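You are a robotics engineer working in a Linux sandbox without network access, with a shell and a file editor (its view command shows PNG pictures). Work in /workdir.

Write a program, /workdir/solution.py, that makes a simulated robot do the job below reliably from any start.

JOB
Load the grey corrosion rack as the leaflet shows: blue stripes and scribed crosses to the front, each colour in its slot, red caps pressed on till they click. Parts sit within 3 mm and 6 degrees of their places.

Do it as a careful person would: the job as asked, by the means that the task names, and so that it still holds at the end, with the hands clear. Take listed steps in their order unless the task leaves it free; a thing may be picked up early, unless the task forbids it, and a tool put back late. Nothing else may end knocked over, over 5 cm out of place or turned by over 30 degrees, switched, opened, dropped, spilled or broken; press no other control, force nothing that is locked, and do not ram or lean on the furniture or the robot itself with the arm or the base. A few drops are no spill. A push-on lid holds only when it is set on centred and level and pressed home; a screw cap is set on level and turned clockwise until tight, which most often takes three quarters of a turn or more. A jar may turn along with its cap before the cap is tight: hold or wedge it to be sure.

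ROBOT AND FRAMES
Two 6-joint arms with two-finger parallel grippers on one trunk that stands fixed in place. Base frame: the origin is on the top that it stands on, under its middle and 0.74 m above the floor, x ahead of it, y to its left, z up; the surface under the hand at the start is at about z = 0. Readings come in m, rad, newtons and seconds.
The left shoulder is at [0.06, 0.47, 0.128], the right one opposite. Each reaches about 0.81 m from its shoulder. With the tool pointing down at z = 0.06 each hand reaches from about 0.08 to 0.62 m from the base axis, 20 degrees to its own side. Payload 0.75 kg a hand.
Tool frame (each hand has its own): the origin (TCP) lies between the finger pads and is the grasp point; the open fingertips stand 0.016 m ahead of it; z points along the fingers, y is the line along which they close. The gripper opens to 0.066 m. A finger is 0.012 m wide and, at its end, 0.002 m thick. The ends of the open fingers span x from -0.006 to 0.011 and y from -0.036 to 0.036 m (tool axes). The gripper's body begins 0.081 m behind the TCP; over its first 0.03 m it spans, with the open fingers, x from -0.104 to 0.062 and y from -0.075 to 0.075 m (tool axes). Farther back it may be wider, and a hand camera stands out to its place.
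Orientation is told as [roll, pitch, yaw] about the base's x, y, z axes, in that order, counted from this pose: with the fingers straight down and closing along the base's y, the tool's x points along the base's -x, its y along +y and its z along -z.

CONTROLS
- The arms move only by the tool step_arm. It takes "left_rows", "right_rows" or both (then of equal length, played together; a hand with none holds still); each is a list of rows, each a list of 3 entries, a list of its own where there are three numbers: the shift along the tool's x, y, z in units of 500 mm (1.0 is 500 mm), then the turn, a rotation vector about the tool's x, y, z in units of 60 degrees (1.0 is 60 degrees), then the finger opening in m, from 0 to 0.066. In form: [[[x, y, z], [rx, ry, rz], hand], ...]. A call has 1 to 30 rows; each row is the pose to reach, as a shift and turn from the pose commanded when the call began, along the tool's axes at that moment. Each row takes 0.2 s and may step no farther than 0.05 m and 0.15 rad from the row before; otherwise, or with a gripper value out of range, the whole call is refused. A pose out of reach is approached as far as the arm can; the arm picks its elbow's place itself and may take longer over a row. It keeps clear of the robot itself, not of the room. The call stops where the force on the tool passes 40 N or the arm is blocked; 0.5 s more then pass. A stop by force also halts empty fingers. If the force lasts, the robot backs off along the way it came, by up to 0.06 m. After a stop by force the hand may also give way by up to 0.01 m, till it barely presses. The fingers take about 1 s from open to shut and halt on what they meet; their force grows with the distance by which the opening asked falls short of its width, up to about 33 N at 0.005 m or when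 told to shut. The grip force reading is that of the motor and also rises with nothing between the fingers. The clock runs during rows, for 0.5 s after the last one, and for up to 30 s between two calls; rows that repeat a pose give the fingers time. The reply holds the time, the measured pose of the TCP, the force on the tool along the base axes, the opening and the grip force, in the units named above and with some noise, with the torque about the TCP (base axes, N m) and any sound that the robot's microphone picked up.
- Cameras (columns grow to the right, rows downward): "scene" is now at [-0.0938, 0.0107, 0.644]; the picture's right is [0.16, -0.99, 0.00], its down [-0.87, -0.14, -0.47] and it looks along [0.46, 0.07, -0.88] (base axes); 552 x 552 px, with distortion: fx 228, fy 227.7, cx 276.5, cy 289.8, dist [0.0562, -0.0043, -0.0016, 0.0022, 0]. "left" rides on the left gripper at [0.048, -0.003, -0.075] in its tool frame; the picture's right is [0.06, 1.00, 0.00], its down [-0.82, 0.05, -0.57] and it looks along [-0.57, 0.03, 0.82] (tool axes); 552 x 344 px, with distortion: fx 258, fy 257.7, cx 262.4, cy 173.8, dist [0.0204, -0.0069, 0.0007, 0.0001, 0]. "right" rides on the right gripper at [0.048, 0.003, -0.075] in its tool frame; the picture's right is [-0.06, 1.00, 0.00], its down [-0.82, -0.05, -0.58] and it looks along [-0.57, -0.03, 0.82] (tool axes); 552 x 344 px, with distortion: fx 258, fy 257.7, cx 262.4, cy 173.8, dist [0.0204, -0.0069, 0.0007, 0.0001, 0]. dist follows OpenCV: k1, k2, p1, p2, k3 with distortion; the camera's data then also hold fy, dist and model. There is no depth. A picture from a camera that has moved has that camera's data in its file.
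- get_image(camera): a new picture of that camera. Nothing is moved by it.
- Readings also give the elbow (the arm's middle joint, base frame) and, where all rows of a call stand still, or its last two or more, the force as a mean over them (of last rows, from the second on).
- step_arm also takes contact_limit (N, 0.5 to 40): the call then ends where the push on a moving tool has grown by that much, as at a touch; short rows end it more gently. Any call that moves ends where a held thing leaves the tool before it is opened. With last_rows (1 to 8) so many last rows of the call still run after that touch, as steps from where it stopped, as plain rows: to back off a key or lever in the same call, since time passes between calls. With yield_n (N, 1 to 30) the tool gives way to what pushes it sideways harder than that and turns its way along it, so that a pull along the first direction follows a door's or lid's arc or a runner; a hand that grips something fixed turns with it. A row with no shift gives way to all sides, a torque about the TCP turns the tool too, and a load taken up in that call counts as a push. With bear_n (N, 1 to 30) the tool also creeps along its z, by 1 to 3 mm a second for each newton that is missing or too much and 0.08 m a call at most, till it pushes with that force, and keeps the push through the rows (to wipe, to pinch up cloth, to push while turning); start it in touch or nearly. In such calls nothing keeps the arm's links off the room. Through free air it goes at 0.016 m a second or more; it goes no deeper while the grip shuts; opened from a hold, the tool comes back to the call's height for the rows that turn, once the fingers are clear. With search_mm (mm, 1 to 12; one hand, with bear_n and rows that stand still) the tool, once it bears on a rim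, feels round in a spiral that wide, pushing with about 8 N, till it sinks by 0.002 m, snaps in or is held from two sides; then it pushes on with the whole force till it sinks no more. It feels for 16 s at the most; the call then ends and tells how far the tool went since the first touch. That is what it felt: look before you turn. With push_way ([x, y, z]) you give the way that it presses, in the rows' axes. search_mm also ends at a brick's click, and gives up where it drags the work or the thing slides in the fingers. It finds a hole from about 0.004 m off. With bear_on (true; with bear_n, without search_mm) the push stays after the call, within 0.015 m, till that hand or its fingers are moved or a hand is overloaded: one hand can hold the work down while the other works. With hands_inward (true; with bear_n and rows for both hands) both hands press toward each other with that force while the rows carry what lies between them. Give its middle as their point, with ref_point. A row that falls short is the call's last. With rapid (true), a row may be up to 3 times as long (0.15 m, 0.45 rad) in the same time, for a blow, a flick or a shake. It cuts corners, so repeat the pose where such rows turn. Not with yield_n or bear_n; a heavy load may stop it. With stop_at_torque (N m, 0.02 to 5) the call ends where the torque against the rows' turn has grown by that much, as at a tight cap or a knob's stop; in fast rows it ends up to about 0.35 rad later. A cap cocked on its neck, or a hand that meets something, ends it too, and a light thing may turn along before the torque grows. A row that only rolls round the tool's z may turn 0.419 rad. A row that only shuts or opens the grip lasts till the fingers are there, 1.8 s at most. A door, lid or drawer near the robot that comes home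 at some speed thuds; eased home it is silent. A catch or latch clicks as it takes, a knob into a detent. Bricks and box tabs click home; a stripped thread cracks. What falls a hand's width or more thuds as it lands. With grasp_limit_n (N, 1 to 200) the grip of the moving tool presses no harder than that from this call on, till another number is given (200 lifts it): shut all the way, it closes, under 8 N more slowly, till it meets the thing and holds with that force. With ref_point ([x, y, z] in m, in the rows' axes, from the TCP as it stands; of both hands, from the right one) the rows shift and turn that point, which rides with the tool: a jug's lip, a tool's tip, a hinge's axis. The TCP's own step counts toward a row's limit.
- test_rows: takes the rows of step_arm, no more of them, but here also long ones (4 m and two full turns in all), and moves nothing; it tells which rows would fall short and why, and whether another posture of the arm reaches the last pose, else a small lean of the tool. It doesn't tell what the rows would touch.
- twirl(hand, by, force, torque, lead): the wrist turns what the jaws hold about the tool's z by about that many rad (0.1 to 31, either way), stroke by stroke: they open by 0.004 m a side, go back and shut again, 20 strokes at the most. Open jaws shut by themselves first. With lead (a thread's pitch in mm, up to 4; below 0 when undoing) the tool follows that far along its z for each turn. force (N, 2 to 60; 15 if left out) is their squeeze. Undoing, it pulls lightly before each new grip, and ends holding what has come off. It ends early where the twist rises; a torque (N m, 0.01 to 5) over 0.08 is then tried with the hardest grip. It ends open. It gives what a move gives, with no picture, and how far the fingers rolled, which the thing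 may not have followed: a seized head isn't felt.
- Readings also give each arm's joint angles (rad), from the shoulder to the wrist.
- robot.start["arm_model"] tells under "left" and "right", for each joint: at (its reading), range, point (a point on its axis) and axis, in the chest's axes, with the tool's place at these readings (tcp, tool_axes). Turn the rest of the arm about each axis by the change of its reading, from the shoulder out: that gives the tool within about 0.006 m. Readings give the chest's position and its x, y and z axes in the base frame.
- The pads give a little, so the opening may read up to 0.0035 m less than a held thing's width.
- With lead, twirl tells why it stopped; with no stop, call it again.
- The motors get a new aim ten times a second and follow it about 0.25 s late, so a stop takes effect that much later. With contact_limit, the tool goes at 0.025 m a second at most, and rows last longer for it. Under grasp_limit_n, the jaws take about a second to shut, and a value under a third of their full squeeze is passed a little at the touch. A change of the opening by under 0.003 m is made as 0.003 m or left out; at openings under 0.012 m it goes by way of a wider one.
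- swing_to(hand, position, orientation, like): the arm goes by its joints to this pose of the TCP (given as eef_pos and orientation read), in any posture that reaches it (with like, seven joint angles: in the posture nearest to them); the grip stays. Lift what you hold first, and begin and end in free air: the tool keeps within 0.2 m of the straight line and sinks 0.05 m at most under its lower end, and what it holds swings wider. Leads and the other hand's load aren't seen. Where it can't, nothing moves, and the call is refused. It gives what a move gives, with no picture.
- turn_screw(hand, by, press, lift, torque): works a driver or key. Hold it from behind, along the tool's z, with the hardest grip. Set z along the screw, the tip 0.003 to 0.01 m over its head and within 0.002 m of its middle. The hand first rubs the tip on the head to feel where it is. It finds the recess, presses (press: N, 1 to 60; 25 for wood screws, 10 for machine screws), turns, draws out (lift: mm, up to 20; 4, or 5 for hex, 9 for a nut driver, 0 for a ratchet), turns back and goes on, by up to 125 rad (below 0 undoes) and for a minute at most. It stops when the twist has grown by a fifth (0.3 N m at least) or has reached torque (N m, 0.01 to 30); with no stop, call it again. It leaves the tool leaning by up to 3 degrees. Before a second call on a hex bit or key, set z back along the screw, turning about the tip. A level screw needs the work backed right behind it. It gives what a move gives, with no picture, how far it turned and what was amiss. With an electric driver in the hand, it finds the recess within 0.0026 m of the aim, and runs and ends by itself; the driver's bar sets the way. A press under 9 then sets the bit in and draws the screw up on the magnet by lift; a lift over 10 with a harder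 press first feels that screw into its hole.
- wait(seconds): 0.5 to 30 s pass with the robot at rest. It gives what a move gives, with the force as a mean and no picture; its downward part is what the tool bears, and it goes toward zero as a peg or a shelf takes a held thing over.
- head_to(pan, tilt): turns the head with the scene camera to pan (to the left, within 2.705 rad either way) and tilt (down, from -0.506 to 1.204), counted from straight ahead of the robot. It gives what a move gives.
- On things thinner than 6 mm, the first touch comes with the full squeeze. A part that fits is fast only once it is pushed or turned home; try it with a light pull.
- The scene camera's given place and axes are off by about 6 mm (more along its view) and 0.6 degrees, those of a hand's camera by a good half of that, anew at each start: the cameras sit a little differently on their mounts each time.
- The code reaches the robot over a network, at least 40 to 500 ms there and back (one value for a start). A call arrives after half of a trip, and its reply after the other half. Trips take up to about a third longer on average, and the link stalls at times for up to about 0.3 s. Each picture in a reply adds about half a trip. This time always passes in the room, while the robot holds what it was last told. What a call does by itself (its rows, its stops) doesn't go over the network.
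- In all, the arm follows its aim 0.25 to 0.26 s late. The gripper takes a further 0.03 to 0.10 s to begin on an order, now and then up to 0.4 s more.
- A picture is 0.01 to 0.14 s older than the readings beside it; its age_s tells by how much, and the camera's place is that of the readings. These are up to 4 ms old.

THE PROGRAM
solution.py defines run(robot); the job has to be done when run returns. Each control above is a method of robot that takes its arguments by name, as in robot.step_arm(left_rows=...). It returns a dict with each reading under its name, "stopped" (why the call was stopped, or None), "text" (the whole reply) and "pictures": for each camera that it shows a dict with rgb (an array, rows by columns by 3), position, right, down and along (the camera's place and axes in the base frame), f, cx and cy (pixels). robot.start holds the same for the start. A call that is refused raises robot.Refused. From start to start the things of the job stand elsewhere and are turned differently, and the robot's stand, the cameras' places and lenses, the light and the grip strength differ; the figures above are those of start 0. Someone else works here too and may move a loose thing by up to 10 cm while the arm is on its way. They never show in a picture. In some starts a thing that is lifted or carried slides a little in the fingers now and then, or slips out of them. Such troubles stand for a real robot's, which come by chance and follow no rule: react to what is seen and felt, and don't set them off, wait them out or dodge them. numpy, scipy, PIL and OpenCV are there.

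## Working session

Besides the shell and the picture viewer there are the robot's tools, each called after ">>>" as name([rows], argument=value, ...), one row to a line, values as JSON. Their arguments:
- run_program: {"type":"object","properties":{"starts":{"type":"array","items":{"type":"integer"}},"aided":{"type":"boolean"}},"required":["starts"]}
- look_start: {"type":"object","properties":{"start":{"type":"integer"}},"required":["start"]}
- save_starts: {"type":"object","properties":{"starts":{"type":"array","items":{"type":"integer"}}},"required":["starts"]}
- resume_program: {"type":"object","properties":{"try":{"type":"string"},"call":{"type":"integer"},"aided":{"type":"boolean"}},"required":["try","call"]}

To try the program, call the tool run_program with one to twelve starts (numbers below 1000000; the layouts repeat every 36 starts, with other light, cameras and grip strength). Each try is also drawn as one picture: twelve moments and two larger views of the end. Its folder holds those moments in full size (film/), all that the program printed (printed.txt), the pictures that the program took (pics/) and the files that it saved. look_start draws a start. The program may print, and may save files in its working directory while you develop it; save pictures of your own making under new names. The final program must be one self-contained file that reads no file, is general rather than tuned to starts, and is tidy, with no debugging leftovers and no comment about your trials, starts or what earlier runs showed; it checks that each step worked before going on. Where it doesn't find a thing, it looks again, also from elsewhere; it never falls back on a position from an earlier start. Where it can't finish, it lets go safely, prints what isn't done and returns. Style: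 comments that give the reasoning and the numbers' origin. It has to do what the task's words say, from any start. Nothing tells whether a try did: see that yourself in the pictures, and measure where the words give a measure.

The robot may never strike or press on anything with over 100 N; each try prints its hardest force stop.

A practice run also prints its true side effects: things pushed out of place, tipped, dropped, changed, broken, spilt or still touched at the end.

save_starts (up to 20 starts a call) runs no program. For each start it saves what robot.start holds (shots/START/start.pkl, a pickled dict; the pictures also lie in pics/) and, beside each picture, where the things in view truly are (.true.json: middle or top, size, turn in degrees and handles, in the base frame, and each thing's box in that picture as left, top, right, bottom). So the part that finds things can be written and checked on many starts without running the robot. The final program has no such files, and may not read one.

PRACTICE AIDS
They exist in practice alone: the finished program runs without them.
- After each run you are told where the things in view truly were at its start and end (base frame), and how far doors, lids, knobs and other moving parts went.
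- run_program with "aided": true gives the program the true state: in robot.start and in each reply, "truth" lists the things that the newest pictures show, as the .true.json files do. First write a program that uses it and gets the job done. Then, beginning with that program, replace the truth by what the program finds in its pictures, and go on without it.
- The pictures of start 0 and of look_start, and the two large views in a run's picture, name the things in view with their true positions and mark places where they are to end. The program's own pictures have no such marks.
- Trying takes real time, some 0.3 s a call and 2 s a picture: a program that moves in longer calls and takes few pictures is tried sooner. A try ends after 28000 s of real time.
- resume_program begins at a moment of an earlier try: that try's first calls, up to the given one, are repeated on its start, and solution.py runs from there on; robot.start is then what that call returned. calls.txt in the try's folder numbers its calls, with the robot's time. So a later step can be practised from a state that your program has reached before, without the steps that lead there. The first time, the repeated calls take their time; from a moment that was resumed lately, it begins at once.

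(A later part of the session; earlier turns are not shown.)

```bash
cd /workdir && cat src/p7*
```

```text
from p6_plan import *


# ----------------------------------------------------------------------------------------------
# The bench: what is known of it, and how the robot looks at it and moves over it
# ----------------------------------------------------------------------------------------------

FOUND = 0.45            # share of a model's edge points that must lie on edges in the picture
SURE = 0.65             # score of recognise(): true finds reach 0.8 to 2, chance ones about 0.4
SCENE_DOUBT = 8 * MM    # the scene camera has 3 mm a pixel, and is corrected on the rack alone
TALLEST = 0.12          # a tube in the tray
# Expected size of the errors of an arm: joint offsets, flex, camera mount, base.
ERROR_SPREAD = np.r_[[0.03] * 6, np.array([1, 1, 2, 10, 10, 1]) * 1e-3, [3 * MM] * 3, [0.006] * 3, [1.5 * MM] * 3]


def spread(shift, turn):
    return np.r_[np.broadcast_to(shift, 3) * MM, np.broadcast_to(turn, 3) * DEG]


class Bench:
    def __init__(self, robot):
        self.robot = robot
        self.arms = [Arm(robot, hand) for hand in SIDE]
        self.things, self.mounts = [], Thing(MOUNTS, STANDING)
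        self.lost = []          # things that are not where they were thought to be
        self.floor = TALLEST    # while some thing's place is unknown, the hands keep above this
        self.scene_error = np.zeros(6)
        self.table_colour = {}
        self.sources = []       # the seats in which the parts come

    def all(self, kind):
        return [thing for thing in self.things if thing.kind is kind]

    def other(self, arm):
        return self.arms[arm is self.arms[0]]

    def resting(self):
        return [t for t in self.things if not isinstance(t.carrier, Arm)]

    def obstacles(self):
        return self.resting() + [self.mounts]

    # ---- moving ------------------------------------------------------------------------------

    def room(self, arm, *others):
        """What the arm has to keep clear of, with the other arm also in these postures."""
        other = self.other(arm)
        limbs = [part for q in (other.q, *others) for part in body(other, q)]
        return Room(self.obstacles() + limbs + [other.held] * bool(other.held), self.floor)

    def travel(self, arm, goal):
        if np.abs(goal - arm.q).max() < 0.02:
            return
        room = self.room(arm)
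        corners = route(arm, goal, room)
        if corners is None:
            arm.follow(next(escapes(arm, room), [arm.q]), rest=False)
            corners = route(arm, goal, room)
        if corners is None:
            raise Trouble(f"the {arm.hand} arm has no free way")
        arm.glide(corners)

    def park(self, *arms):
        """Out of the scene camera's view of the things, and above them all."""
        for arm in arms or sorted(self.arms, key=lambda a: -a.T[1, 3] * SIDE[a.hand]):
            self.travel(arm, arm.solutions(tool_pose((0.25, 0.55 * SIDE[arm.hand], 0.28)))[0])

    def face(self, arm, points, distances, elevation, ways=(), busy=(), stay=0.0):
        """Bring the hand's camera to where it sees the points, looking down at about that angle
        and towards one of these headings. The other arm is going to be in the postures `busy`."""
        other = self.other(arm)
        middle, room = points.mean(0), self.room(arm, *ladder(other, other.q)[::-3], *busy)
        sight = Room([t for t in self.obstacles() if t.kind is not MOUNTS]
                     + [part for q in busy[-1:] or [None] for part in body(other, q)])
        options = [(strain(q) + 0.3 * np.abs(q - arm.q).sum(), q, eye)
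                   for q, eye in viewpoints(arm, middle, distances, range(-10, 50, 12), (0, 60, -60))]
        eye = apply(arm.T, CAMERA)
        if stay and angle(middle - eye, arm.T[:3, :3] @ SIGHT) < 0.25 and np.linalg.norm(middle - eye) < 1.2 * max(distances):
            options.append((-stay, arm.q, eye))
        ranked = []
        for cost, q, eye in options:
            cost += ((np.pi / 2 - angle(eye - middle, UP) - elevation * DEG) / 0.25) ** 2
            cost += 10 * np.linalg.norm(eye - middle)
            cost += 6 * min([1 - np.cos(heading(middle - eye) - way) for way in ways], default=0)
            ranked.append((cost, q, eye))
        best, limit, opening = None, np.inf, arm.gap if arm.held else WIDE_OPEN
        for cost, q, eye in sorted(ranked, key=lambda option: option[0]):
            if cost >= limit:
                break
            if room.spare(arm, q, opening, TRAVEL_ROOM + 5 * MM, arm.held) > TRAVEL_ROOM:
                cost += 10 * (sight.hidden(points, eye) | blind(apply(inv(arm.true_pose(q)), points))).mean()
                best, limit = (q, cost) if cost < limit else (best, limit)
        if best is not None:
            self.travel(arm, best)
            if arm.gap < opening - 4 * MM:
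                arm.fingers(opening)
        return best is not None

    # ---- pictures ----------------------------------------------------------------------------

    def view(self, arm=None):
        return self.views([arm])[0]

    def views(self, arms):
        """The joints creep on for a moment after a move, so the readings are taken anew."""
        reply = self.robot.wait(seconds=0.5)
        for arm in self.arms:
            arm.read(reply)
        return [self.picture(arm) for arm in arms]

    def picture(self, arm):
        """A picture from the arm's camera, or the scene camera, with the camera's true place."""
        name = arm.hand if arm else "scene"
        view = View(self.robot.get_image(camera=name)["pictures"][name])
        limbs = [part for other in self.arms if other is not arm for part in body(other)]
        if arm:
            # The place that comes with the picture is 1 to 2 mm off the TCP's reading in the base
            # frame, so only the camera's direction is taken from it, once.
            if arm.mount is None:
                turn = forward(arm.hand, arm.q)[:3, :3].T @ view.T[:3, :3]
                arm.mount = pose(turn, CAMERA - (0, 3 * MM * SIDE[arm.hand], 0))
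            view.T = arm.camera_pose(arm.q)
            view.mask_fingers(arm.T, arm.gap, 2)
            view.limbs = limbs
        else:
            view.T = nudged(view.T, self.scene_error)
            view.free = ~view.covered_by(limbs, 4)
        uv = np.mgrid[0:view.width:8, 0:view.height:8].reshape(2, -1).T
        x, y, _ = view.on_level(uv, 0).T
        bare = (view.sees(uv) & (0.1 < x) & (x < 0.7) & (np.abs(y) < 0.5)
                & ~view.lookup(view.covered_by(self.things + limbs, 6), uv))
        if bare.sum() > 60 or name not in self.table_colour:
            self.table_colour[name] = np.median(view.lookup(view.rgb, uv[bare] if bare.any() else uv), 0)
        view.set_colours(self.table_colour[name])
        return view

    def align(self, view, base, spread):
        """Correct the camera's place so that the base shows where it is known to be."""
        T = base.T
        fit([view], group_of(base, self.things), self.things, view.T, spread, (2, 1.5, 1.5))
        view.T = T @ inv(base.T) @ view.T
        base.T = T

    def confirm(self, views, thing, reach):
        """Find a resting thing within reach of where it is thought to be, or leave it there.
        Returns whether it was found, or None if too little of it would show."""
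        group, start = group_of(thing, self.things), thing.T
        shown = [sum(len(view.edges_of(t, self.things)[0]) for t in group) for view in views]
        view = views[np.argmax(shown)]
        if max(shown) < min(40, len(thing.shape.points) / 2):
            return None
        if reach > 3 * MM:
            swivel = np.clip(reach / thing.shape.radius, 0, 0.3)
            round_thing = thing.kind.turned and abs(start[2, 2]) > 0.9
            search(view, group, self.things, reach, [0] if round_thing else np.linspace(-swivel, swivel, 7))
        share = fit(views, group, self.things, at(*thing.middle), ON_LEVEL)[0]
        if share < FOUND or thing.kind in VIVID and coverage(view, thing, self.things) < 0.25:
            thing.T = start
            return False
        thing.doubt = 0.005 * np.linalg.norm(thing.middle - view.eye)
        return True

    # ---- calibration -------------------------------------------------------------------------

    def calibration_postures(self, arm, count):
        """Views of the rack, each chosen to tell the most that the earlier ones have not told."""
        room, options = self.room(arm), []
        for q, _ in viewpoints(arm, self.rack.middle, (0.27, 0.33), (-20, 0, 20, 40), (0, 70, -70, 130, -130)):
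            if room.spare(arm, q, WIDE_OPEN, 0.04) > 0.025:
                camera = lambda e: nudged(arm.true_pose(q, e) @ at(*CAMERA), e[12:18])
                rack = lambda e: camera(e * 0) @ inv(camera(e)) @ self.rack.T
                J = np.array([difference(self.rack.T, rack(e)) for e in np.diag(ERROR_SPREAD) * 1e-3]) * 1e3
                J /= spread(0.5, 0.15)
                options.append((q, J @ J.T))
        known, chosen = np.eye(len(ERROR_SPREAD)), []
        while options and len(chosen) < count:
            q, gain = options.pop(np.argmax([np.linalg.slogdet(known + gain)[1] for _, gain in options]))
            known += gain
            chosen.append(q)
        return sorted(chosen, key=lambda q: q[5])

    def adjust(self, sightings, start):
        """The arms' errors and the rack's place that explain all sightings of the rack best
        (Gauss-Newton in units of the expected sizes; a sighting that is far out counts less)."""
        def unpack(x):
            return (start @ at(x[0] * 0.03, x[1] * 0.03, 0, x[2] * 0.05),
                    dict(zip(self.arms, x[3:].reshape(2, -1) * ERROR_SPREAD)))

        def misses(x):
            rack, errors = unpack(x)
            return np.concatenate([
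                weight @ difference(arm.camera_pose(q, errors[arm]) @ seen, rack)
                for arm, q, seen, weight in sightings])

        x, trust = np.zeros(3 + 2 * len(ERROR_SPREAD)), 1.0
        for _ in range(4):
            miss = misses(x)
            J = np.array([misses(x + step) - miss for step in np.eye(len(x)) * 1e-4]).T / 1e-4
            step = np.linalg.solve((J.T * trust) @ J + np.eye(len(x)), -(J.T * trust) @ miss - x)
            x += step
            trust = np.repeat(1 / (1 + ((miss + J @ step).reshape(-1, 6) ** 2).mean(1) / 4), 6)
        self.rack.T, errors = unpack(x)
        for arm in self.arms:
            arm.errors = errors[arm]
            arm.read(arm.reply)
        return misses(x).reshape(-1, 6)

    def sighting(self, arm, q, view):
        """The rack's pose in the camera's frame, and the weights for it, or None."""
        rack, expected = self.rack, self.rack.T
        view.T = arm.camera_pose(q)
        for yaw in (0, 4, -4, 8, -8):
            search(view, [rack], self.things, 0.06, np.array([yaw - 1, yaw + 1]) * DEG)
            share, information = fit([view], [rack], self.things, rack.T, spread(15, 4), (12, 9, 6, 4, 3, 2, 1.5, 1.5))
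            seen, rack.T = inv(view.T) @ rack.T, expected
            if share > 0.65:
                # The model of the arm is itself good to about 0.25 mm and 0.06 degrees.
                error = np.linalg.inv(information + np.eye(6)) + np.diag(spread(0.25, 0.06) ** 2)
                return arm, q, seen, np.linalg.cholesky(np.linalg.inv(error)).T
        return None

    def calibrate(self):
        """The joints read up to 3 degrees off, but in a way that a few constants describe. These
        follow from looking at the rack in several postures."""
        start, sightings = self.rack.T, []
        for arm in self.arms:
            pending, count = [], len(sightings)
            for q in self.calibration_postures(arm, 7):
                corners = route(arm, q, self.room(arm))
                if corners:
                    arm.glide(corners)
                    arm.relax()
                    view = self.view(arm)
                    pending.append((arm.q, view))
            # Each sighting makes the others easier to find, so those that fail get a second turn.
            for _ in range(2):
                for q, view in list(pending):
                    found = self.sighting(arm, q, view)
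                    if found:
                        sightings.append(found)
                        pending = [entry for entry in pending if entry[1] is not view]
                        if len(sightings) - count in (1, 3):
                            self.adjust(sightings, start)
            if len(sightings) - count < 4:
                raise Trouble(f"the {arm.hand} camera saw too little of the rack")
            self.adjust(sightings, start)
            self.park(arm)
        self.rack.doubt = 1 * MM

    # ---- finding everything ------------------------------------------------------------------

    def add(self, kind, seat=None):
        thing = Thing(kind, STANDING)
        if seat:
            thing.put(seat.pose(), seat.carrier, seat)
            self.sources.append(seat)
        thing.doubt = SCENE_DOUBT
        self.things.append(thing)
        return thing

    def pick_out(self, view, thing):
        """Find the thing in a scene picture; if it does not show clearly, it counts as lost."""
        score, T, carrier = (discover(view, thing, self.things) or [(0, at(x=0.35), None)])[0]
        thing.put(T, carrier)
        if score < SURE:
            self.drop(thing)
        return score

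    def find_rack(self, view):
        self.rack = self.add(RACK)
        if self.pick_out(view, self.rack) < SURE:
            raise Trouble("the rack is not to be seen")
        # The leaflet stands behind the rack; its middle is about 0.27 m back and 0.14 m up.
        leaflet = self.add(LEAFLET)
        recognise(view, leaflet, self.things, view.project(apply(self.rack.T, (0.27, 0, 0.14)))[0], 0.16)
        self.rack.doubt = leaflet.doubt = 0.02

    def find_parts(self, view):
        self.tray = self.add(TRAY)
        for kind, spots, rim in ((ROD, TRAY_RODS, 27.4), (TUBE, TRAY_TUBES, 24.6)):
            for xy in spots:
                self.add(kind, socket(kind, self.tray, xy, TRAY_TOP, rim))
        self.sources += [socket(FUNNEL, self.tray, xy, TRAY_TOP, 35) for xy in TRAY_FUNNELS]
        self.pick_out(view, self.tray)
        self.stand = self.add(STAND)
        for xy in product(STAND_ROWS, SLOT_Y):
            seat = self.add(PANEL, socket(PANEL, self.stand, xy, 13, 30)).seat
            seat.entries.append(seat.home._replace(local=seat.home.local @ at(yaw=np.pi)))
        self.pick_out(view, self.stand)
        for kind in (BAR, BAR, FUNNEL, FUNNEL, CAP, CAP):
            self.pick_out(view, self.add(kind))

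    def survey(self, tilt):
        self.things, self.lost, self.sources, self.floor = [], [], [], TALLEST
        self.scene_error = np.zeros(6)
        for arm in self.arms:
            arm.errors = np.zeros(len(ERROR_SPREAD))
            arm.anchor(arm.q)
        self.park()
        self.robot.head_to(pan=0.0, tilt=tilt)
        self.find_rack(self.view())
        seen = self.rack.T
        self.calibrate()
        true, self.rack.T, view = self.rack.T, seen, self.view()
        if not self.stayed(view, self.rack):
            raise Trouble("the rack was moved while the arms were measured on it")
        # Correct the scene camera by where the rack truly is (its errors: 6 mm and 0.6 degrees).
        nominal = view.T
        fit([view], [self.rack], self.things, view.T, spread(8, 0.8), (6, 4, 3, 2, 1.5, 1.5), true)
        view.T, self.rack.T = true @ inv(self.rack.T) @ view.T, true
        self.scene_error = difference(nominal, view.T)
        leaflet = self.all(LEAFLET)[0]
        if self.confirm([view], leaflet, 0.03):
            leaflet.doubt = SCENE_DOUBT
        self.find_parts(view)
        # The scene camera can put a funnel 0.1 m off, so the hands keep high till that is settled.
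        for funnel in self.all(FUNNEL):
            if funnel not in self.lost and not self.inspect(funnel):
                self.lose(funnel)
        self.floor = 0.0

    # ---- close looks -------------------------------------------------------------------------

    def update(self, view):
        """Improve the places of all things that show well in a close picture and need it."""
        for thing in self.resting():
            doubt = 0.005 * np.linalg.norm(thing.middle - view.eye)
            inside = view.sees(view.project(apply(thing.T, thing.shape.corners))).mean()
            if doubt < min(0.7 * thing.doubt, 2 * MM) and inside > 0.6 and thing.kind not in (PANEL, LEAFLET):
                self.recheck(view, thing)

    def recheck(self, view, thing):
        """Confirm a thing, and read from the picture what the scene camera could not tell."""
        reach = 2 * thing.doubt + 3 * MM
        if not thing.seat and (thing.kind is CAP or len(thing.kind.rests) > 1 and thing.doubt > SCENE_DOUBT):
            before = thing.T, thing.carrier
            if recognise(view, thing, self.things, view.project(thing.middle)[0], reach) < SURE:
                thing.put(*before)
                return False
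        elif thing.seat:
            reach = 4 * MM
        if not self.confirm([view], thing, reach):
            return False
        if thing.kind is BAR and not read_stripe(view, thing, self.things):
            thing.doubt = 3 * MM
            return False
        for panel in [t for t in group_of(thing, self.things) if t.kind is PANEL]:
            known = panel.seat and panel.colour != "panel"
            panel.doubt = thing.doubt if known or read_panel(view, panel, self.things) else 3 * MM
        return thing.doubt < 3 * MM

    def nearest_arm(self, point):
        return min(self.arms, key=lambda arm: np.linalg.norm(point - shoulder(arm.hand)) + 9 * bool(arm.held))

    def close_views(self, thing):
        """Close pictures of the thing from several sides, as many as are asked for."""
        arm = self.nearest_arm(thing.middle)
        upright = thing.kind is STAND or thing.kind is PANEL and thing.seat
        first = heading(thing.T[:3, 0] if upright else thing.middle - shoulder(arm.hand))
        # The camera sits 0.09 m behind the fingertips, which have to stay above the floor.
        distance = max(0.17 + 0.6 * thing.shape.radius, self.floor + 0.12 - self.top(thing))
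        for turn in (0, 0.7, -0.7):
            tops = apply(thing.T, thing.shape.corners)
            tops[:, 2] = tops[:, 2].max() + 2 * MM
            if self.face(arm, tops, (distance, distance + 0.05), 48 if upright else 60, [first + turn]):
                yield self.view(arm)

    def spot_nearby(self, view, thing):
        """A loose thing that is not where it was thought to be may still be in the picture."""
        before, middle = (thing.T, thing.carrier), thing.middle
        for score, T, carrier in discover(view, thing, self.things):
            thing.put(T, carrier)
            if score > SURE and np.linalg.norm(thing.middle - middle) < 0.15:
                thing.doubt = SCENE_DOUBT
                return
        thing.put(*before)

    def inspect(self, thing):
        """Look at the thing closely till its place is known well."""
        subject = thing.carrier if thing.kind is PANEL and thing.seat else thing
        for view in self.close_views(thing):
            if self.recheck(view, subject) and thing.doubt < 3 * MM:
                self.update(view)
                return True
            if thing.kind in (CAP, FUNNEL) and not thing.seat:
                self.spot_nearby(view, thing)
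        return False

    # ---- things that were moved or dropped ---------------------------------------------------

    def lose(self, thing):
        """The thing has to be looked for; it may have been moved along with its tray or stand."""
        for suspect in [thing] + [thing.carrier] * (thing.seat in self.sources):
            if suspect not in self.lost:
                self.lost.append(suspect)

    def drop(self, thing):
        """The thing may be anywhere now."""
        if not thing.astray:
            thing.last_seen = thing.middle
        thing.put(NOWHERE)
        thing.doubt = SCENE_DOUBT
        self.lose(thing)

    def stayed(self, view, thing):
        """Does the scene picture allow that the thing is still in its place?"""
        T, doubt = thing.T, thing.doubt
        found = self.confirm([view], thing, 0)
        near = np.abs(apply(T, thing.shape.corners) - apply(thing.T, thing.shape.corners)).max() < SCENE_DOUBT
        thing.T, thing.doubt = T, doubt
        return found is None or found and near

    def top(self, thing):
        """The height of the thing with all that it carries."""
        return max([apply(thing.T, thing.shape.corners)[:, 2].max()]
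                   + [self.top(t) for t in self.things if t.carrier is thing])

    def relocate(self):
        """Look over the whole bench, then closely at each place where a lost thing may be."""
        self.floor = TALLEST
        self.park()
        view = self.view()
        for thing in self.resting():
            if not thing.seat and thing.kind is not LEAFLET and not self.stayed(view, thing):
                self.lose(thing)
        # Large things first: what stands on one has gone along with it.
        for thing in sorted(self.lost, key=lambda t: -t.shape.radius):
            self.floor = max(map(self.top, self.lost))
            if not (self.stayed(view, thing) and self.inspect(thing)):
                self.drop(thing)
                if not self.track_down(view, thing):
                    thing.put(NOWHERE)
            self.lost.remove(thing)
        self.floor = 0.0

    def track_down(self, scene, thing):
        """Try what the scene camera suggests; then let the hands' cameras search the bench."""
        guesses = discover(scene, thing, self.things, 5)
        if thing.kind in (RACK, TRAY, STAND):
            score = recognise(scene, thing, self.things, scene.project(thing.last_seen)[0], 0.12)
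            guesses.append((score, thing.T, None))
        if self.try_guesses(thing, guesses):
            return True
        # From 0.3 m, a picture shows a patch of about 0.2 m between and beyond the fingers.
        spots = [np.array([x, y, 0.03]) for x, y in product((0.18, 0.36, 0.54), np.linspace(-0.54, 0.54, 7))]
        spots.sort(key=lambda spot: np.linalg.norm(spot - thing.last_seen))
        for spot in [thing.last_seen * (1, 1, 0) + UP * 0.03] + spots:
            thing.put(NOWHERE)
            arm = self.nearest_arm(spot)
            if self.face(arm, spot[None], (0.26, 0.32), 70):
                if self.try_guesses(thing, discover(self.view(arm), thing, self.things, 5)):
                    return True
        return False

    def try_guesses(self, thing, guesses):
        for score, T, carrier in sorted(guesses, key=lambda guess: -guess[0])[:3]:
            thing.put(T, carrier)
            thing.doubt = 1.5 * SCENE_DOUBT
            if score > 0.7 * SURE and self.inspect(thing):
                return True
        return False
```

```bash
cd /workdir && cat src/p8*
```

```text
from p7_bench import *


# ----------------------------------------------------------------------------------------------
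# Handling one part
# ----------------------------------------------------------------------------------------------

def feet(thing):
    """The points of a held thing that have to meet their place, in the tool frame."""
    half = {BAR: PEG_Y, PANEL: 25}.get(thing.kind, 0) * MM
    return apply(thing.local, [(0, half, 0), (0, -half, 0)])


class Fitter(Bench):

    # ---- taking ------------------------------------------------------------------------------

    def pick(self, plan):
        arm, thing, grasp, station = plan.arm, plan.thing, plan.grasp, plan.pick
        tool = lambda: thing.T @ station.place.local @ inv(grasp.local)
        back, planned = at(z=-APPROACH), tool()
        arm.fingers(grasp.opening)
        self.travel(arm, arm.solve(tool() @ back, station.q))
        view = self.view(arm)
        self.update(view)
        if not self.look_again(view, thing):
            self.lose(thing)
            raise Trouble(f"the {thing} is not where it was")
        if exceeds(difference(planned, tool()), 6, 15):
            raise Trouble(f"the {thing} lies otherwise than it seemed")
        arm.line(tool() @ at(z=-0.03), step=0.02, rest=False)
        arm.settle(tool(), [(0, 0, 0.008)], 1.0 * MM, 1.8 * MM)
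        if thing.kind is PANEL and not thing.seat:
            # A panel that lies flat is only 2 mm high, so the fingertips have to rest on the top.
            arm.line(shifted(tool(), -UP * 6 * MM), 2 * MM)
        arm.fingers(0.0, grasp_limit_n=grasp.grip.force)
        if not arm.grips(grasp.grip.width * MM):
            found = arm.gap
            arm.fingers(grasp.opening)
            arm.line(arm.T @ back)
            self.lose(thing)
            raise Trouble(f"the fingers closed to {found / MM:.0f} mm on the {thing}")
        # The pads centre the thing between them and turn it flat against them.
        local = inv(arm.T) @ thing.T @ station.place.local
        off = difference(STANDING, local @ inv(grasp.local)) * (1, 0, 1, 0, 1, 0)
        out = way_out(thing.T, station.place.depth) * (station.place.depth + HOVER)
        thing.put(arm.T @ nudged(STANDING, off) @ grasp.local, arm)
        arm.held, arm.grasp, arm.load, arm.tied = thing, grasp, MASS.get(thing.kind, 0.0), STANDING
        arm.line(shifted(arm.T, out), step=0.008, rest=False)

    def look_again(self, view, thing):
        """Measure a thing just before it is taken."""
        if thing.kind is PANEL and thing.seat:
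            self.confirm([view], self.stand if thing.carrier is self.stand else self.rack, 6 * MM)
            return self.in_seat([view], thing) > FOUND
        if thing.kind is CAP and not thing.seat:
            recognise(view, thing, self.things, view.project(thing.middle)[0], 10 * MM)
        if not self.confirm([view], thing, 10 * MM):
            return False
        fit([view], [thing], self.things, at(*thing.middle), spread((3, 3, 0.7), (0.3, 0.3, 5)), (2, 1.5))
        return True

    def in_seat(self, views, thing):
        """Measure how a seated thing stands, within the play that its seat leaves it."""
        shift, turn = {BAR: (0.4, 0.15), PANEL: (1.0, (0.7, 2, 0.7))}.get(thing.kind, (0.4, (1, 1, 0.01)))
        home = thing.T
        return fit(views, [thing], self.things, home @ at(z=thing.seat.home.depth / 2), spread(shift, turn), expected=home)[0]

    # ---- putting -----------------------------------------------------------------------------

    def tie(self, views, base):
        """Correct the cameras on this thing, or on what carries it; returns the first one's change."""
        own = views[0].T
        while base and base.carrier:
            base = base.carrier
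        if base:
            if not (self.confirm(views, base, 0) or self.confirm(views, base, 0.03)):
                self.lose(base)
                raise Trouble(f"the {base} is not where it was")
            for view in views:
                self.align(view, base, spread(0.7, 0.15))
        return views[0].T @ inv(own)

    def stereo(self, arm, seat):
        """Pictures from the working hand and the watching one."""
        views = self.views([arm, self.other(arm)])
        return views, self.tie(views, seat.carrier)

    def measure_held(self, arm, seat):
        """Find the seat and the held thing anew. The thing may have slid or swung between the pads,
        but that has to show clearly. Returns whether it has."""
        views, correction = self.stereo(arm, seat)
        carrier = seat.carrier
        if carrier and carrier.seat and self.in_seat(views, carrier) < FOUND - 0.2 and carrier.kind is not BAR:
            self.verify(carrier, views)
        thing, frame = arm.held, correction @ arm.T
        thing.T = expected = frame @ inv(arm.tied) @ thing.local
        guesses = sweep(views, thing, self.things, frame @ at(PAD_MIDDLE_X, 0, 8 * MM))
        results = [(FOUND - 0.1, False, expected)]
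        for thing.T in [expected] + guesses:
            share = fit(views, [thing], self.things, frame, spread((3, 0.6, 3), (0.7, 4, 0.7)), expected=expected)[0]
            moved = exceeds(difference(expected, thing.T), 4, 5)
            results.append((share - 0.08 * moved, moved, thing.T))
        _, moved, thing.T = max(results, key=lambda result: result[0])
        arm.tied = inv(arm.T) @ frame
        return moved

    def slot_entry(self, arm, T):
        """A slot is only 2 mm longer than a panel. So the panel is canted and dips one corner in,
        well inside the slot's end, then slides till that corner bears on the end; levelled from
        there, the other corner cannot miss. T: the panel's pose with its foot in the slot's mouth.
        Returns the tool's poses on this way, if there is room for them."""
        room, local, ways = Room(self.obstacles()), arm.held.local, []
        for end in (1, -1):
            corner = at(y=end * 25 * MM)
            poses = [T @ at(0, -end * inward * MM, height * MM) @ corner @ pose(rot_x(-end * 6 * DEG))
                     @ inv(corner) @ inv(local) for inward, height in ((3, 5.5), (3, -3), (-2.5, -5.5))]
            found = [q for tool in poses[1:] for q in arm.solutions(tool, 0.05) if np.abs(q - arm.q).max() < 0.7]
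            if len(found) == 2 and strain(found[1]) < np.inf:
                spare = min(room.spare(arm, q, arm.gap, 5 * MM) for q in found)
                ways += [(strain(found[1]) - spare / (2 * MM), poses)] * bool(spare > 0)
        return min(ways, key=lambda way: way[0], default=(0, []))[1]

    def insert(self, arm, seat, place):
        """Lower the held thing into the seat. Whether it went in shows in how far it sank."""
        thing, depth = arm.held, place.depth

        def goal(height, aside=(0, 0, 0)):
            T = seat.pose(place.local)
            return shifted(T, way_out(T, depth) * height + aside) @ inv(thing.local)

        def height():
            T = seat.pose(place.local)
            return (thing.T[:3, 3] - T[:3, 3]) @ way_out(T, depth)

        planned = goal(0)
        tolerance = {FUNNEL: 1.2, CAP: 0.5}.get(thing.kind, 0.7) * MM if depth else 2 * MM
        # Aiming 9 mm into the mouth presses with about 10 N if the thing sits on the rim instead.
        probe = max(depth - 9 * MM, -2 * MM)
        entered = depth - min(0.55 * depth, 4 * MM) if depth else 3 * MM
        asides = [(0, 0), (0, 0), (0, 1), (0, -1), (1, 0), (-1, 0)]
        for aside in np.c_[asides, np.zeros(len(asides))] * 1.3 * MM:
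            self.measure_held(arm, seat)
            if exceeds(difference(planned, goal(0)), 8, 7):
                raise Trouble(f"the {thing} has slid in the fingers")
            middle = feet(thing).mean(0)
            entry = self.slot_entry(arm, goal(depth, aside) @ thing.local) if thing.kind is PANEL else []
            above, *dips = entry or [goal(depth + 5.5 * MM, aside)]
            arm.settle(above, feet(thing), tolerance, 2.5 * MM)
            for T in dips:
                arm.line(T, 3 * MM, middle)
            arm.line(goal(probe, aside), 3 * MM, middle)
            if height() < entered:
                if probe > 0:
                    arm.line(goal(0, aside), 5 * MM, middle)
                # A thing that sat on the rim may have been pushed up between the pads instead.
                if height() < max(3 * MM, 0.25 * depth) and (
                        not self.measure_held(arm, seat)
                        or not exceeds(difference(seat.pose(place.local), thing.T), 3.5, 10)):
                    return
            T = seat.pose(place.local)
            arm.line(shifted(arm.T, way_out(T, depth) * (depth + 10 * MM - min(height(), depth))), 5 * MM)
        raise Trouble(f"the {thing} does not go into its seat")

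    def let_go(self, arm, seat, place):
        thing = arm.held
        arm.relax()
        arm.fingers(arm.grasp.opening)
        arm.held, arm.load = None, 0.0
        if place.depth:
            thing.put(seat.pose(place.local if seat in self.sources else None), seat.carrier, seat)
        else:
            thing.put(seat.pose(place.local), seat.carrier)
        thing.doubt = 0.5 * MM if place.depth else 3 * MM
        arm.line(arm.T @ at(z=-APPROACH), rest=False)

    def watch(self, arm, points, busy, ways):
        """The other hand looks on from the side, which the working hand's camera cannot do."""
        other = self.other(arm)
        if self.face(other, points, (0.25, 0.31), 35, ways, busy, stay=1.5):
            return True
        self.park(other)
        return False

    def carry_out(self, plan):
        arm, thing, seat, place = plan.arm, plan.thing, plan.seat, plan.put.place
        T = seat.pose(place.local)
        # To be seen: the seat's mouth, and the lower half of the part as it hovers above that.
        mouth = shifted(T, way_out(T, place.depth) * place.depth)
        width, height = thing.shape.corners[:, 1].max(), HOVER + thing.shape.middle[2]
        sights = apply(mouth, list(product((-0.01, 0.01), (-width, width), (0.008, HOVER, height))))
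        busy = [q for station in (plan.pick, plan.put) if station for q in ladder(arm, station.q)[::-3]]
        across = heading(arm.true_pose(plan.put.q)[:3, 1])
        ways = [heading(T[:3, 0])] if thing.kind is PANEL else [across, across + np.pi]
        watching = self.watch(arm, sights, busy + [plan.put.q], ways)
        if plan.pick:
            self.pick(plan)
        T = seat.pose(place.local)
        hover = shifted(T, way_out(T, place.depth) * (place.depth + HOVER)) @ inv(thing.local)
        self.travel(arm, arm.solve(hover, plan.put.q))
        if not watching:
            self.watch(arm, sights, [plan.put.q], ways)
        arm.clicked = False
        self.insert(arm, seat, place)
        released = thing.T
        self.let_go(arm, seat, place)
        released, thing.clicked = inv(thing.T) @ released, arm.clicked
        if place.depth:
            self.verify(thing, self.stereo(arm, seat)[0], released)

    def sits(self, views, thing, guesses):
        """Measure a thing in its seat, starting from each of these poses relative to its home.
        Returns the share of edges found, whether it is askew, and its pose."""
        home, results = thing.T, []
        turn = {BAR: (1, 0.5, 1), PANEL: (3, 4, 2)}.get(thing.kind, (4, 4, 0.01))
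        for guess in guesses:
            thing.T = start = home @ guess
            share = fit(views, [thing], self.things, start @ at(z=thing.seat.home.depth), spread(2.5, turn))[0]
            if thing.kind in VIVID and max(coverage(view, thing, self.things) for view in views) < 0.25:
                share = 0.0
            # The job allows 3 mm and 6 degrees. A thing cannot lie deeper than its seat lets it.
            off = difference(home @ at(*thing.shape.middle), thing.T @ at(*thing.shape.middle))
            off[2] = max(off[2], 0)
            askew = exceeds(off, 2.9, 5.7)
            results.append((share - 0.08 * askew, askew, thing.T))
        thing.T = home
        return max(results, key=lambda result: result[0])

    def verify(self, thing, views, released=STANDING):
        """See that a thing is home in its seat; in doubt, look again from other sides."""
        results, closer = [], self.close_views(thing)
        while views[0]:
            results.append(self.sits(views, thing, [STANDING, released]))
            share, askew, _ = results[-1]
            if share > FOUND and not askew:
                return
            if sum(share > FOUND and askew for share, askew, _ in results) > 1:
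                break
            views = [next(closer, None)]
            if views[0]:
                self.tie(views, thing.carrier)
        share, askew, T = max(results, key=lambda result: result[0])
        if share < FOUND - 0.15:
            self.drop(thing)
            raise Trouble(f"the {thing} is not in its seat")
        if askew:
            thing.T, thing.askew = T, True
            raise Trouble(f"the {thing} is not home in its seat")

    # ---- pressing a cap home -----------------------------------------------------------------

    def press(self, cap):
        """Push on the cap with the shut fingertips till it clicks. The hand slants along its own
        arm's plane, since the wrist gives way sideways far more than in that plane."""
        top = lambda: apply(cap.T, (0, 0, 21 * MM))
        options = []
        for arm, tilt in product(self.arms, range(0, 60, 5)):
            R = tool_pose(top(), heading(top() - shoulder(arm.hand)), tilt * DEG)[:3, :3]
            tip = np.array([PAD_MIDDLE_X + min(tilt, 5) * MM, 0, FINGERTIP_Z])
            options += [(strain(q) + (tilt / 20) ** 2, arm, R, tip, q)
                        for q in arm.solutions(pose(R, top() + UP * HOVER - R @ tip))]
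        if not options:
            raise Trouble("no hand reaches the cap")
        _, arm, R, tip, q = min(options, key=lambda option: option[0])
        sights = top() + np.array(list(product((-0.012, 0.012), (-0.012, 0.012), (-0.02, 0))))
        self.watch(arm, sights, ladder(arm, q)[::-3] + [q], heading(R[:, 1]) + np.array([0, np.pi]))
        self.travel(arm, q)
        self.in_seat(self.stereo(arm, cap.seat)[0], cap.carrier)
        arm.fingers(0.0, grasp_limit_n=200)
        arm.settle(pose(R, top() + UP * 4 * MM - R @ tip), [tip], 1.0 * MM, 2.5 * MM)
        arm.line(pose(R, top() - UP * 2 * MM - R @ tip), 3 * MM, tip)
        # The springs of the joints give the force: their aims lead by torque over stiffness.
        touch, spot, arm.clicked = arm.q, apply(arm.T, tip), False
        J = jacobian(arm.hand, touch)
        J[:3] += np.cross(J[3:].T, R @ tip).T
        rest, drift, last = touch - arm.lag(touch)[0], np.zeros(6), arm.aim
        for force in (10, 16, 22, 27, 32):
            aim = rest + J[:3].T @ (-force * UP) / STIFFNESS - drift
            arm.send(list(np.linspace(last, aim, 4)[1:]))
            cap.clicked = arm.clicked
            if cap.clicked:
                break
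            drift += np.linalg.lstsq(J, np.r_[(apply(arm.T, tip) - spot) * (1, 1, 0), vector_of(arm.T[:3, :3] @ R.T)], rcond=None)[0]
            last = aim
        arm.send(list(np.linspace(arm.aim, rest, 4)[1:]))
        arm.line(shifted(arm.T, UP * HOVER), rest=False)
        cap.clicked = arm.clicked
        if not cap.clicked:
            raise Trouble("the cap did not click")
```

```bash
cd /workdir && cat src/p9*
```

```text
from p8_job import *


# ----------------------------------------------------------------------------------------------
# The job
# ----------------------------------------------------------------------------------------------

# The leaflet's steps 7 and 8, from the left as the robot sees it.
ROWS = {"rear": ("yellow", "green", "black", "red"), "front": ("black", "red", "yellow", "green")}
# A plan that is not easy is compared with going by way of another seat, an awkward one also with
# setting the part down in between; the second move counts as a detour.
EASY, AWKWARD, DETOUR = 5.0, 10.0, 3.0
ATTEMPTS = 10           # moves and mishaps for one seat before it is given up


class Job(Fitter):
    def __init__(self, robot):
        super().__init__(robot)
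        self.seats, self.attempts = {}, Counter()

    def occupant(self, seat):
        return next((thing for thing in self.things if thing.seat is seat), None)

    def carries(self, thing):
        return any(other.carrier is thing for other in self.things)

    def done(self, seat):
        thing = self.occupant(seat)
        return (bool(thing) and thing.colour == seat.colour and not thing.askew
                and (thing.clicked or thing.kind is not CAP))

    def steps(self):
        """The leaflet's steps with their seats, as far as these are there yet. A step begins at the
        seat farthest from the parts, so that the nearer ones can serve as relays."""
        def kept(carrier, name, make):
            return self.seats.setdefault((carrier, name), make)

        def far_first(seats, supply):
            return sorted(seats, key=lambda seat: -np.linalg.norm(seat.pose()[:2, 3] - supply.middle[:2]))

        def on(seats, make):
            return [kept(thing, "top", make(thing)) for thing in map(self.occupant, seats) if thing]

        rack = self.rack
        rods = far_first(kept(rack, "rods", [socket(ROD, rack, xy, RACK_TOP, 48.7) for xy in ROD_SEATS]), self.tray)
        tubes = far_first(kept(rack, "tubes", [socket(TUBE, rack, xy, RACK_TOP, 50.8) for xy in TUBE_SEATS]), self.tray)
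        bars = kept(rack, "bars", [socket(BAR, rack, (x, 0), RACK_TOP, 51.8) for x in (REAR_BAR_X, FRONT_BAR_X)])
        steps = {"rods": rods, "caps": on(rods, cap_seat), "tubes": tubes,
                 "funnels": on(tubes, funnel_seat), "bars": bars}
        for (row, colours), bar in zip(ROWS.items(), map(self.occupant, bars)):
            slots = kept(bar, row, [slot(bar, *place) for place in zip(SLOT_Y, colours)]) if bar else []
            steps[f"panels of the {row} row"] = far_first(slots, self.stand)
        return steps

    def all_seats(self):
        return [seat for step in self.steps().values() for seat in step]

    # ---- deciding ----------------------------------------------------------------------------

    def spots(self, thing):
        """Free places on the rack and the table where the thing can rest, the nearest first."""
        kind, room = thing.kind, Room([t for t in self.obstacles() if t is not thing], -1.0)
        rests = kind.rests[kind is ROD:] if kind is not PANEL else []
        found = []
        for x, y in product(np.arange(0.16, 0.55, 0.04), np.arange(-0.4, 0.41, 0.04)):
            carrier, level = support(self.things, np.array([x, y, 0]))
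            for rest, yaw in product(rests, range(0, 360, 45)):
                if yaw == 0 or not kind.turned or rest[2, 2] < 0.9:
                    T = at(x, y, level, yaw * DEG) @ at(*-apply(rest, kind.shape.middle)[:2]) @ rest
                    if room.gap(apply(T, kind.skin) + UP * 0.02 * bool(carrier), 0.015) > 0.014 and (
                            not carrier or support(self.things, T[:3, 3] + (T[:3, 3] - (x, y, 0)))[0] is carrier):
                        cost = np.hypot(*(self.rack.middle - (x, y, 0))[:2]) + 0.3 * np.hypot(*(thing.middle - (x, y, 0))[:2])
                        found.append((cost + 0.1 * (rest[2, 2] < 0.9), Seat(kind, carrier, inv(carrier.T) @ T if carrier else T, 0)))
        # Mixing the order a little gives a wide choice of places and turns among the first ones.
        costs = [cost for cost, _ in found] + np.random.default_rng(0).uniform(0, 0.25, len(found))
        return [found[k][1] for k in np.argsort(costs)[:200]]

    def relays(self, thing, later=(), loose=True):
        """Places where the thing can wait for another grasp or the other hand."""
        yield from (seat for seat in (*later, *self.sources) if seat.kind is thing.kind and not self.occupant(seat))
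        yield from self.spots(thing) if loose else []

    def choose(self, seat, earlier, later):
        """The next move towards filling the seat."""
        free = [t for t in self.all(seat.kind) if t.seat not in earlier and not self.carries(t)]
        if seat.kind in (CAP, FUNNEL):
            # Pulled off again, a cap or a funnel takes its rod or tube along.
            free, later = [t for t in free if t.seat not in later], []
        free = [t for t in free if t.colour in (seat.colour, "panel")]
        free = [t for t in free if t.seat is seat] or [t for t in free if not t.astray] or free
        for thing in [self.rack] + [self.stand] * (seat.kind is PANEL) + free:
            if thing.doubt > 2 * MM and not isinstance(thing.carrier, Arm) and not self.inspect(thing):
                self.lose(thing)
                raise Trouble(f"the {thing} is not where it was")
        free = [t for t in free if t.colour == seat.colour]
        held = [arm.held for arm in self.arms if arm.held]
        options = [Moves(self.arms, thing, self.obstacles()) for thing in held or free if thing in free]
        best, limit = None, HARDEST
        for moves in options:
            undoing = DETOUR * (moves.thing.seat in later and self.done(moves.thing.seat))
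            plan = moves.plan(seat, limit - undoing)
            if plan:
                best, limit = plan, plan.cost + undoing
        for moves in options if limit > EASY else ():
            patience = 30       # how many more places are tried once one has been found to work
            for relay in self.relays(moves.thing, later, limit > AWKWARD) if moves.can_take() else ():
                first = moves.plan(relay, limit - DETOUR)
                second = first and moves.plan(seat, limit - DETOUR - first.cost, relay)
                if second:
                    best, limit = first, first.cost + second.cost + DETOUR
                patience -= bool(best)
                if limit < EASY + DETOUR and best.seat is not seat or not patience:
                    break
        best = best or (self.plan_aside(held[0], later) if held else self.plan_clearing(free))
        if not best:
            raise Trouble(f"no hand can bring a {seat.kind.name} to its seat")
        return best

    def plan_aside(self, thing, later=(), away_from=None):
        """A move that gets the thing out of the hand, or out of the way of another; or None."""
        moves, relays = Moves(self.arms, thing, self.obstacles()), list(self.relays(thing, later))
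        if away_from:
            relays = [relay for relay in relays if relay.carrier is not self.rack
                      and np.linalg.norm(relay.pose()[:2, 3] - away_from.middle[:2]) > 0.11]
        plans = (moves.plan(relay, limit) for limit in (EASY, AWKWARD, HARDEST) for relay in relays)
        return next(filter(None, plans), None) if moves.can_take() else None

    def plan_clearing(self, things):
        """A move that takes away a part which keeps the hands from one of these things; or None."""
        loose = [t for t in self.things if t.kind in GRIPS and (not t.seat or t.seat in self.sources)]
        for thing in things:
            for other in sorted(loose, key=lambda t: np.linalg.norm(t.middle - thing.middle)):
                if other is not thing and np.linalg.norm(other.middle - thing.middle) < other.shape.radius + 0.12:
                    rest = [t for t in self.obstacles() if t is not other]
                    plan = Moves(self.arms, thing, rest).can_take() and self.plan_aside(other, away_from=thing)
                    if plan:
                        return plan
        return None

    # ---- doing -------------------------------------------------------------------------------

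    def advance(self, seat, earlier, later):
        thing = self.occupant(seat)
        if thing and thing.kind is CAP and not thing.askew:
            return self.press(thing)
        if thing and thing.colour != seat.colour and not any(arm.held for arm in self.arms):
            plan = self.plan_aside(thing)
        else:
            plan = self.choose(seat, earlier, later)
        if not plan:
            raise Trouble(f"the {thing} cannot be moved out of the way")
        try:
            self.carry_out(plan)
        except Trouble:
            plan.thing.failures.append((plan.arm, plan.grasp.local, plan.seat))
            raise

    def recover(self):
        """After a mishap: take stock of the hands, and find whatever has gone astray."""
        for arm in self.arms:
            if not arm.anchored:
                arm.anchor(arm.q)
            thing = arm.held
            if thing:
                arm.fingers(0.0)
                if not arm.grips(arm.grasp.grip.width * MM):
                    self.drop(thing)
                    arm.held, arm.load = None, 0.0
        if self.lost:
            self.relocate()

    def review(self):
        """Look over the rack from both sides, in case something was knocked after it went in."""
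        corners = apply(self.rack.T, np.array(list(product((-0.08, 0.08), (-0.12, 0.12), [0.09]))))
        self.park()
        for arm in self.arms:
            self.face(arm, corners, (0.3, 0.36), 45, [yaw_of(self.rack.T) - 0.5 * SIDE[arm.hand]])
        views = self.views(self.arms)
        self.tie(views, self.rack)
        # A part that carries others is hidden by them, but is in its place if they are.
        for thing in map(self.occupant, filter(self.done, self.all_seats())):
            if not self.carries(thing):
                self.verify(thing, views)

    def load(self):
        """Work at the first seat that is not done yet, till none is left and a last look agrees."""
        mishap = bool(self.lost)
        while True:
            seats = self.all_seats()
            pending = [seat for seat in seats if not self.done(seat) and self.attempts[seat] < ATTEMPTS]
            seat = pending[0] if pending else None
            self.attempts[seat] += 1
            if self.attempts[seat] > ATTEMPTS:
                raise Trouble("the last look over the rack did not succeed")
            try:
                if mishap:
                    self.recover()
                    mishap = False
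                elif seat:
                    k = seats.index(seat)
                    self.advance(seat, seats[:k], [s for s in seats[k + 1:] if s.kind is seat.kind])
                else:
                    return self.review()
            except Trouble as trouble:
                print(f"Trying again, as {trouble}.")
                mishap = True

    def begin(self):
        """Survey the bench; if that fails, once more with the head held otherwise."""
        for tilt in (1.0, 1.1, 0.9):
            try:
                return self.survey(tilt)
            except Trouble as trouble:
                print(f"Looking again, as {trouble}.")
        raise Trouble("the bench could not be surveyed")

    def set_down(self, arm):
        """Lower the held thing, just as it hangs, onto the nearest free spot of the table."""
        thing, room = arm.held, self.room(arm)
        lowest = min(apply(thing.T, thing.shape.corners)[:, 2].min(), arm.T[2, 3] - 0.02)
        for x, y in sorted(product(np.arange(-0.3, 0.31, 0.05), repeat=2), key=np.linalg.norm):
            T = shifted(arm.T, (x, y, 1 * MM - lowest))
            for q in arm.solutions(shifted(T, UP * 0.025)):
                if on_table(T[:3, 3]) and room.free(arm, q) and route(arm, q, room):
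                    self.travel(arm, q)
                    arm.line(T, 5 * MM)
                    return self.let_go(arm, Seat(thing.kind, None, thing.T, 0), Place(thing.T, 0.0))
        raise Trouble(f"there is no free spot for the {thing}")

    def leave(self):
        """Put down whatever is still held, and take the hands away."""
        for arm in self.arms:
            for attempt in range(3):
                try:
                    if not arm.anchored:
                        arm.anchor(arm.q)
                    if arm.held:
                        plan = attempt == 0 and self.plan_aside(arm.held)
                        self.carry_out(plan) if plan else self.set_down(arm)
                    self.park(arm)
                    break
                except Trouble as trouble:
                    print(f"While leaving, {trouble}.")

    def report(self):
        if not self.things or not self.sources:
            return print("Not done: the whole job.")
        undone = [name for name, seats in self.steps().items() if len(seats) < 2 or not all(map(self.done, seats))]
        print("Not done: " + ", ".join(undone) + "." if undone else "The rack is loaded.")


def run(robot):
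    job = Job(robot)
    try:
        job.begin()
        job.load()
    except Trouble as trouble:
        print(f"Giving up, as {trouble}.")
    job.leave()
    job.report()
```

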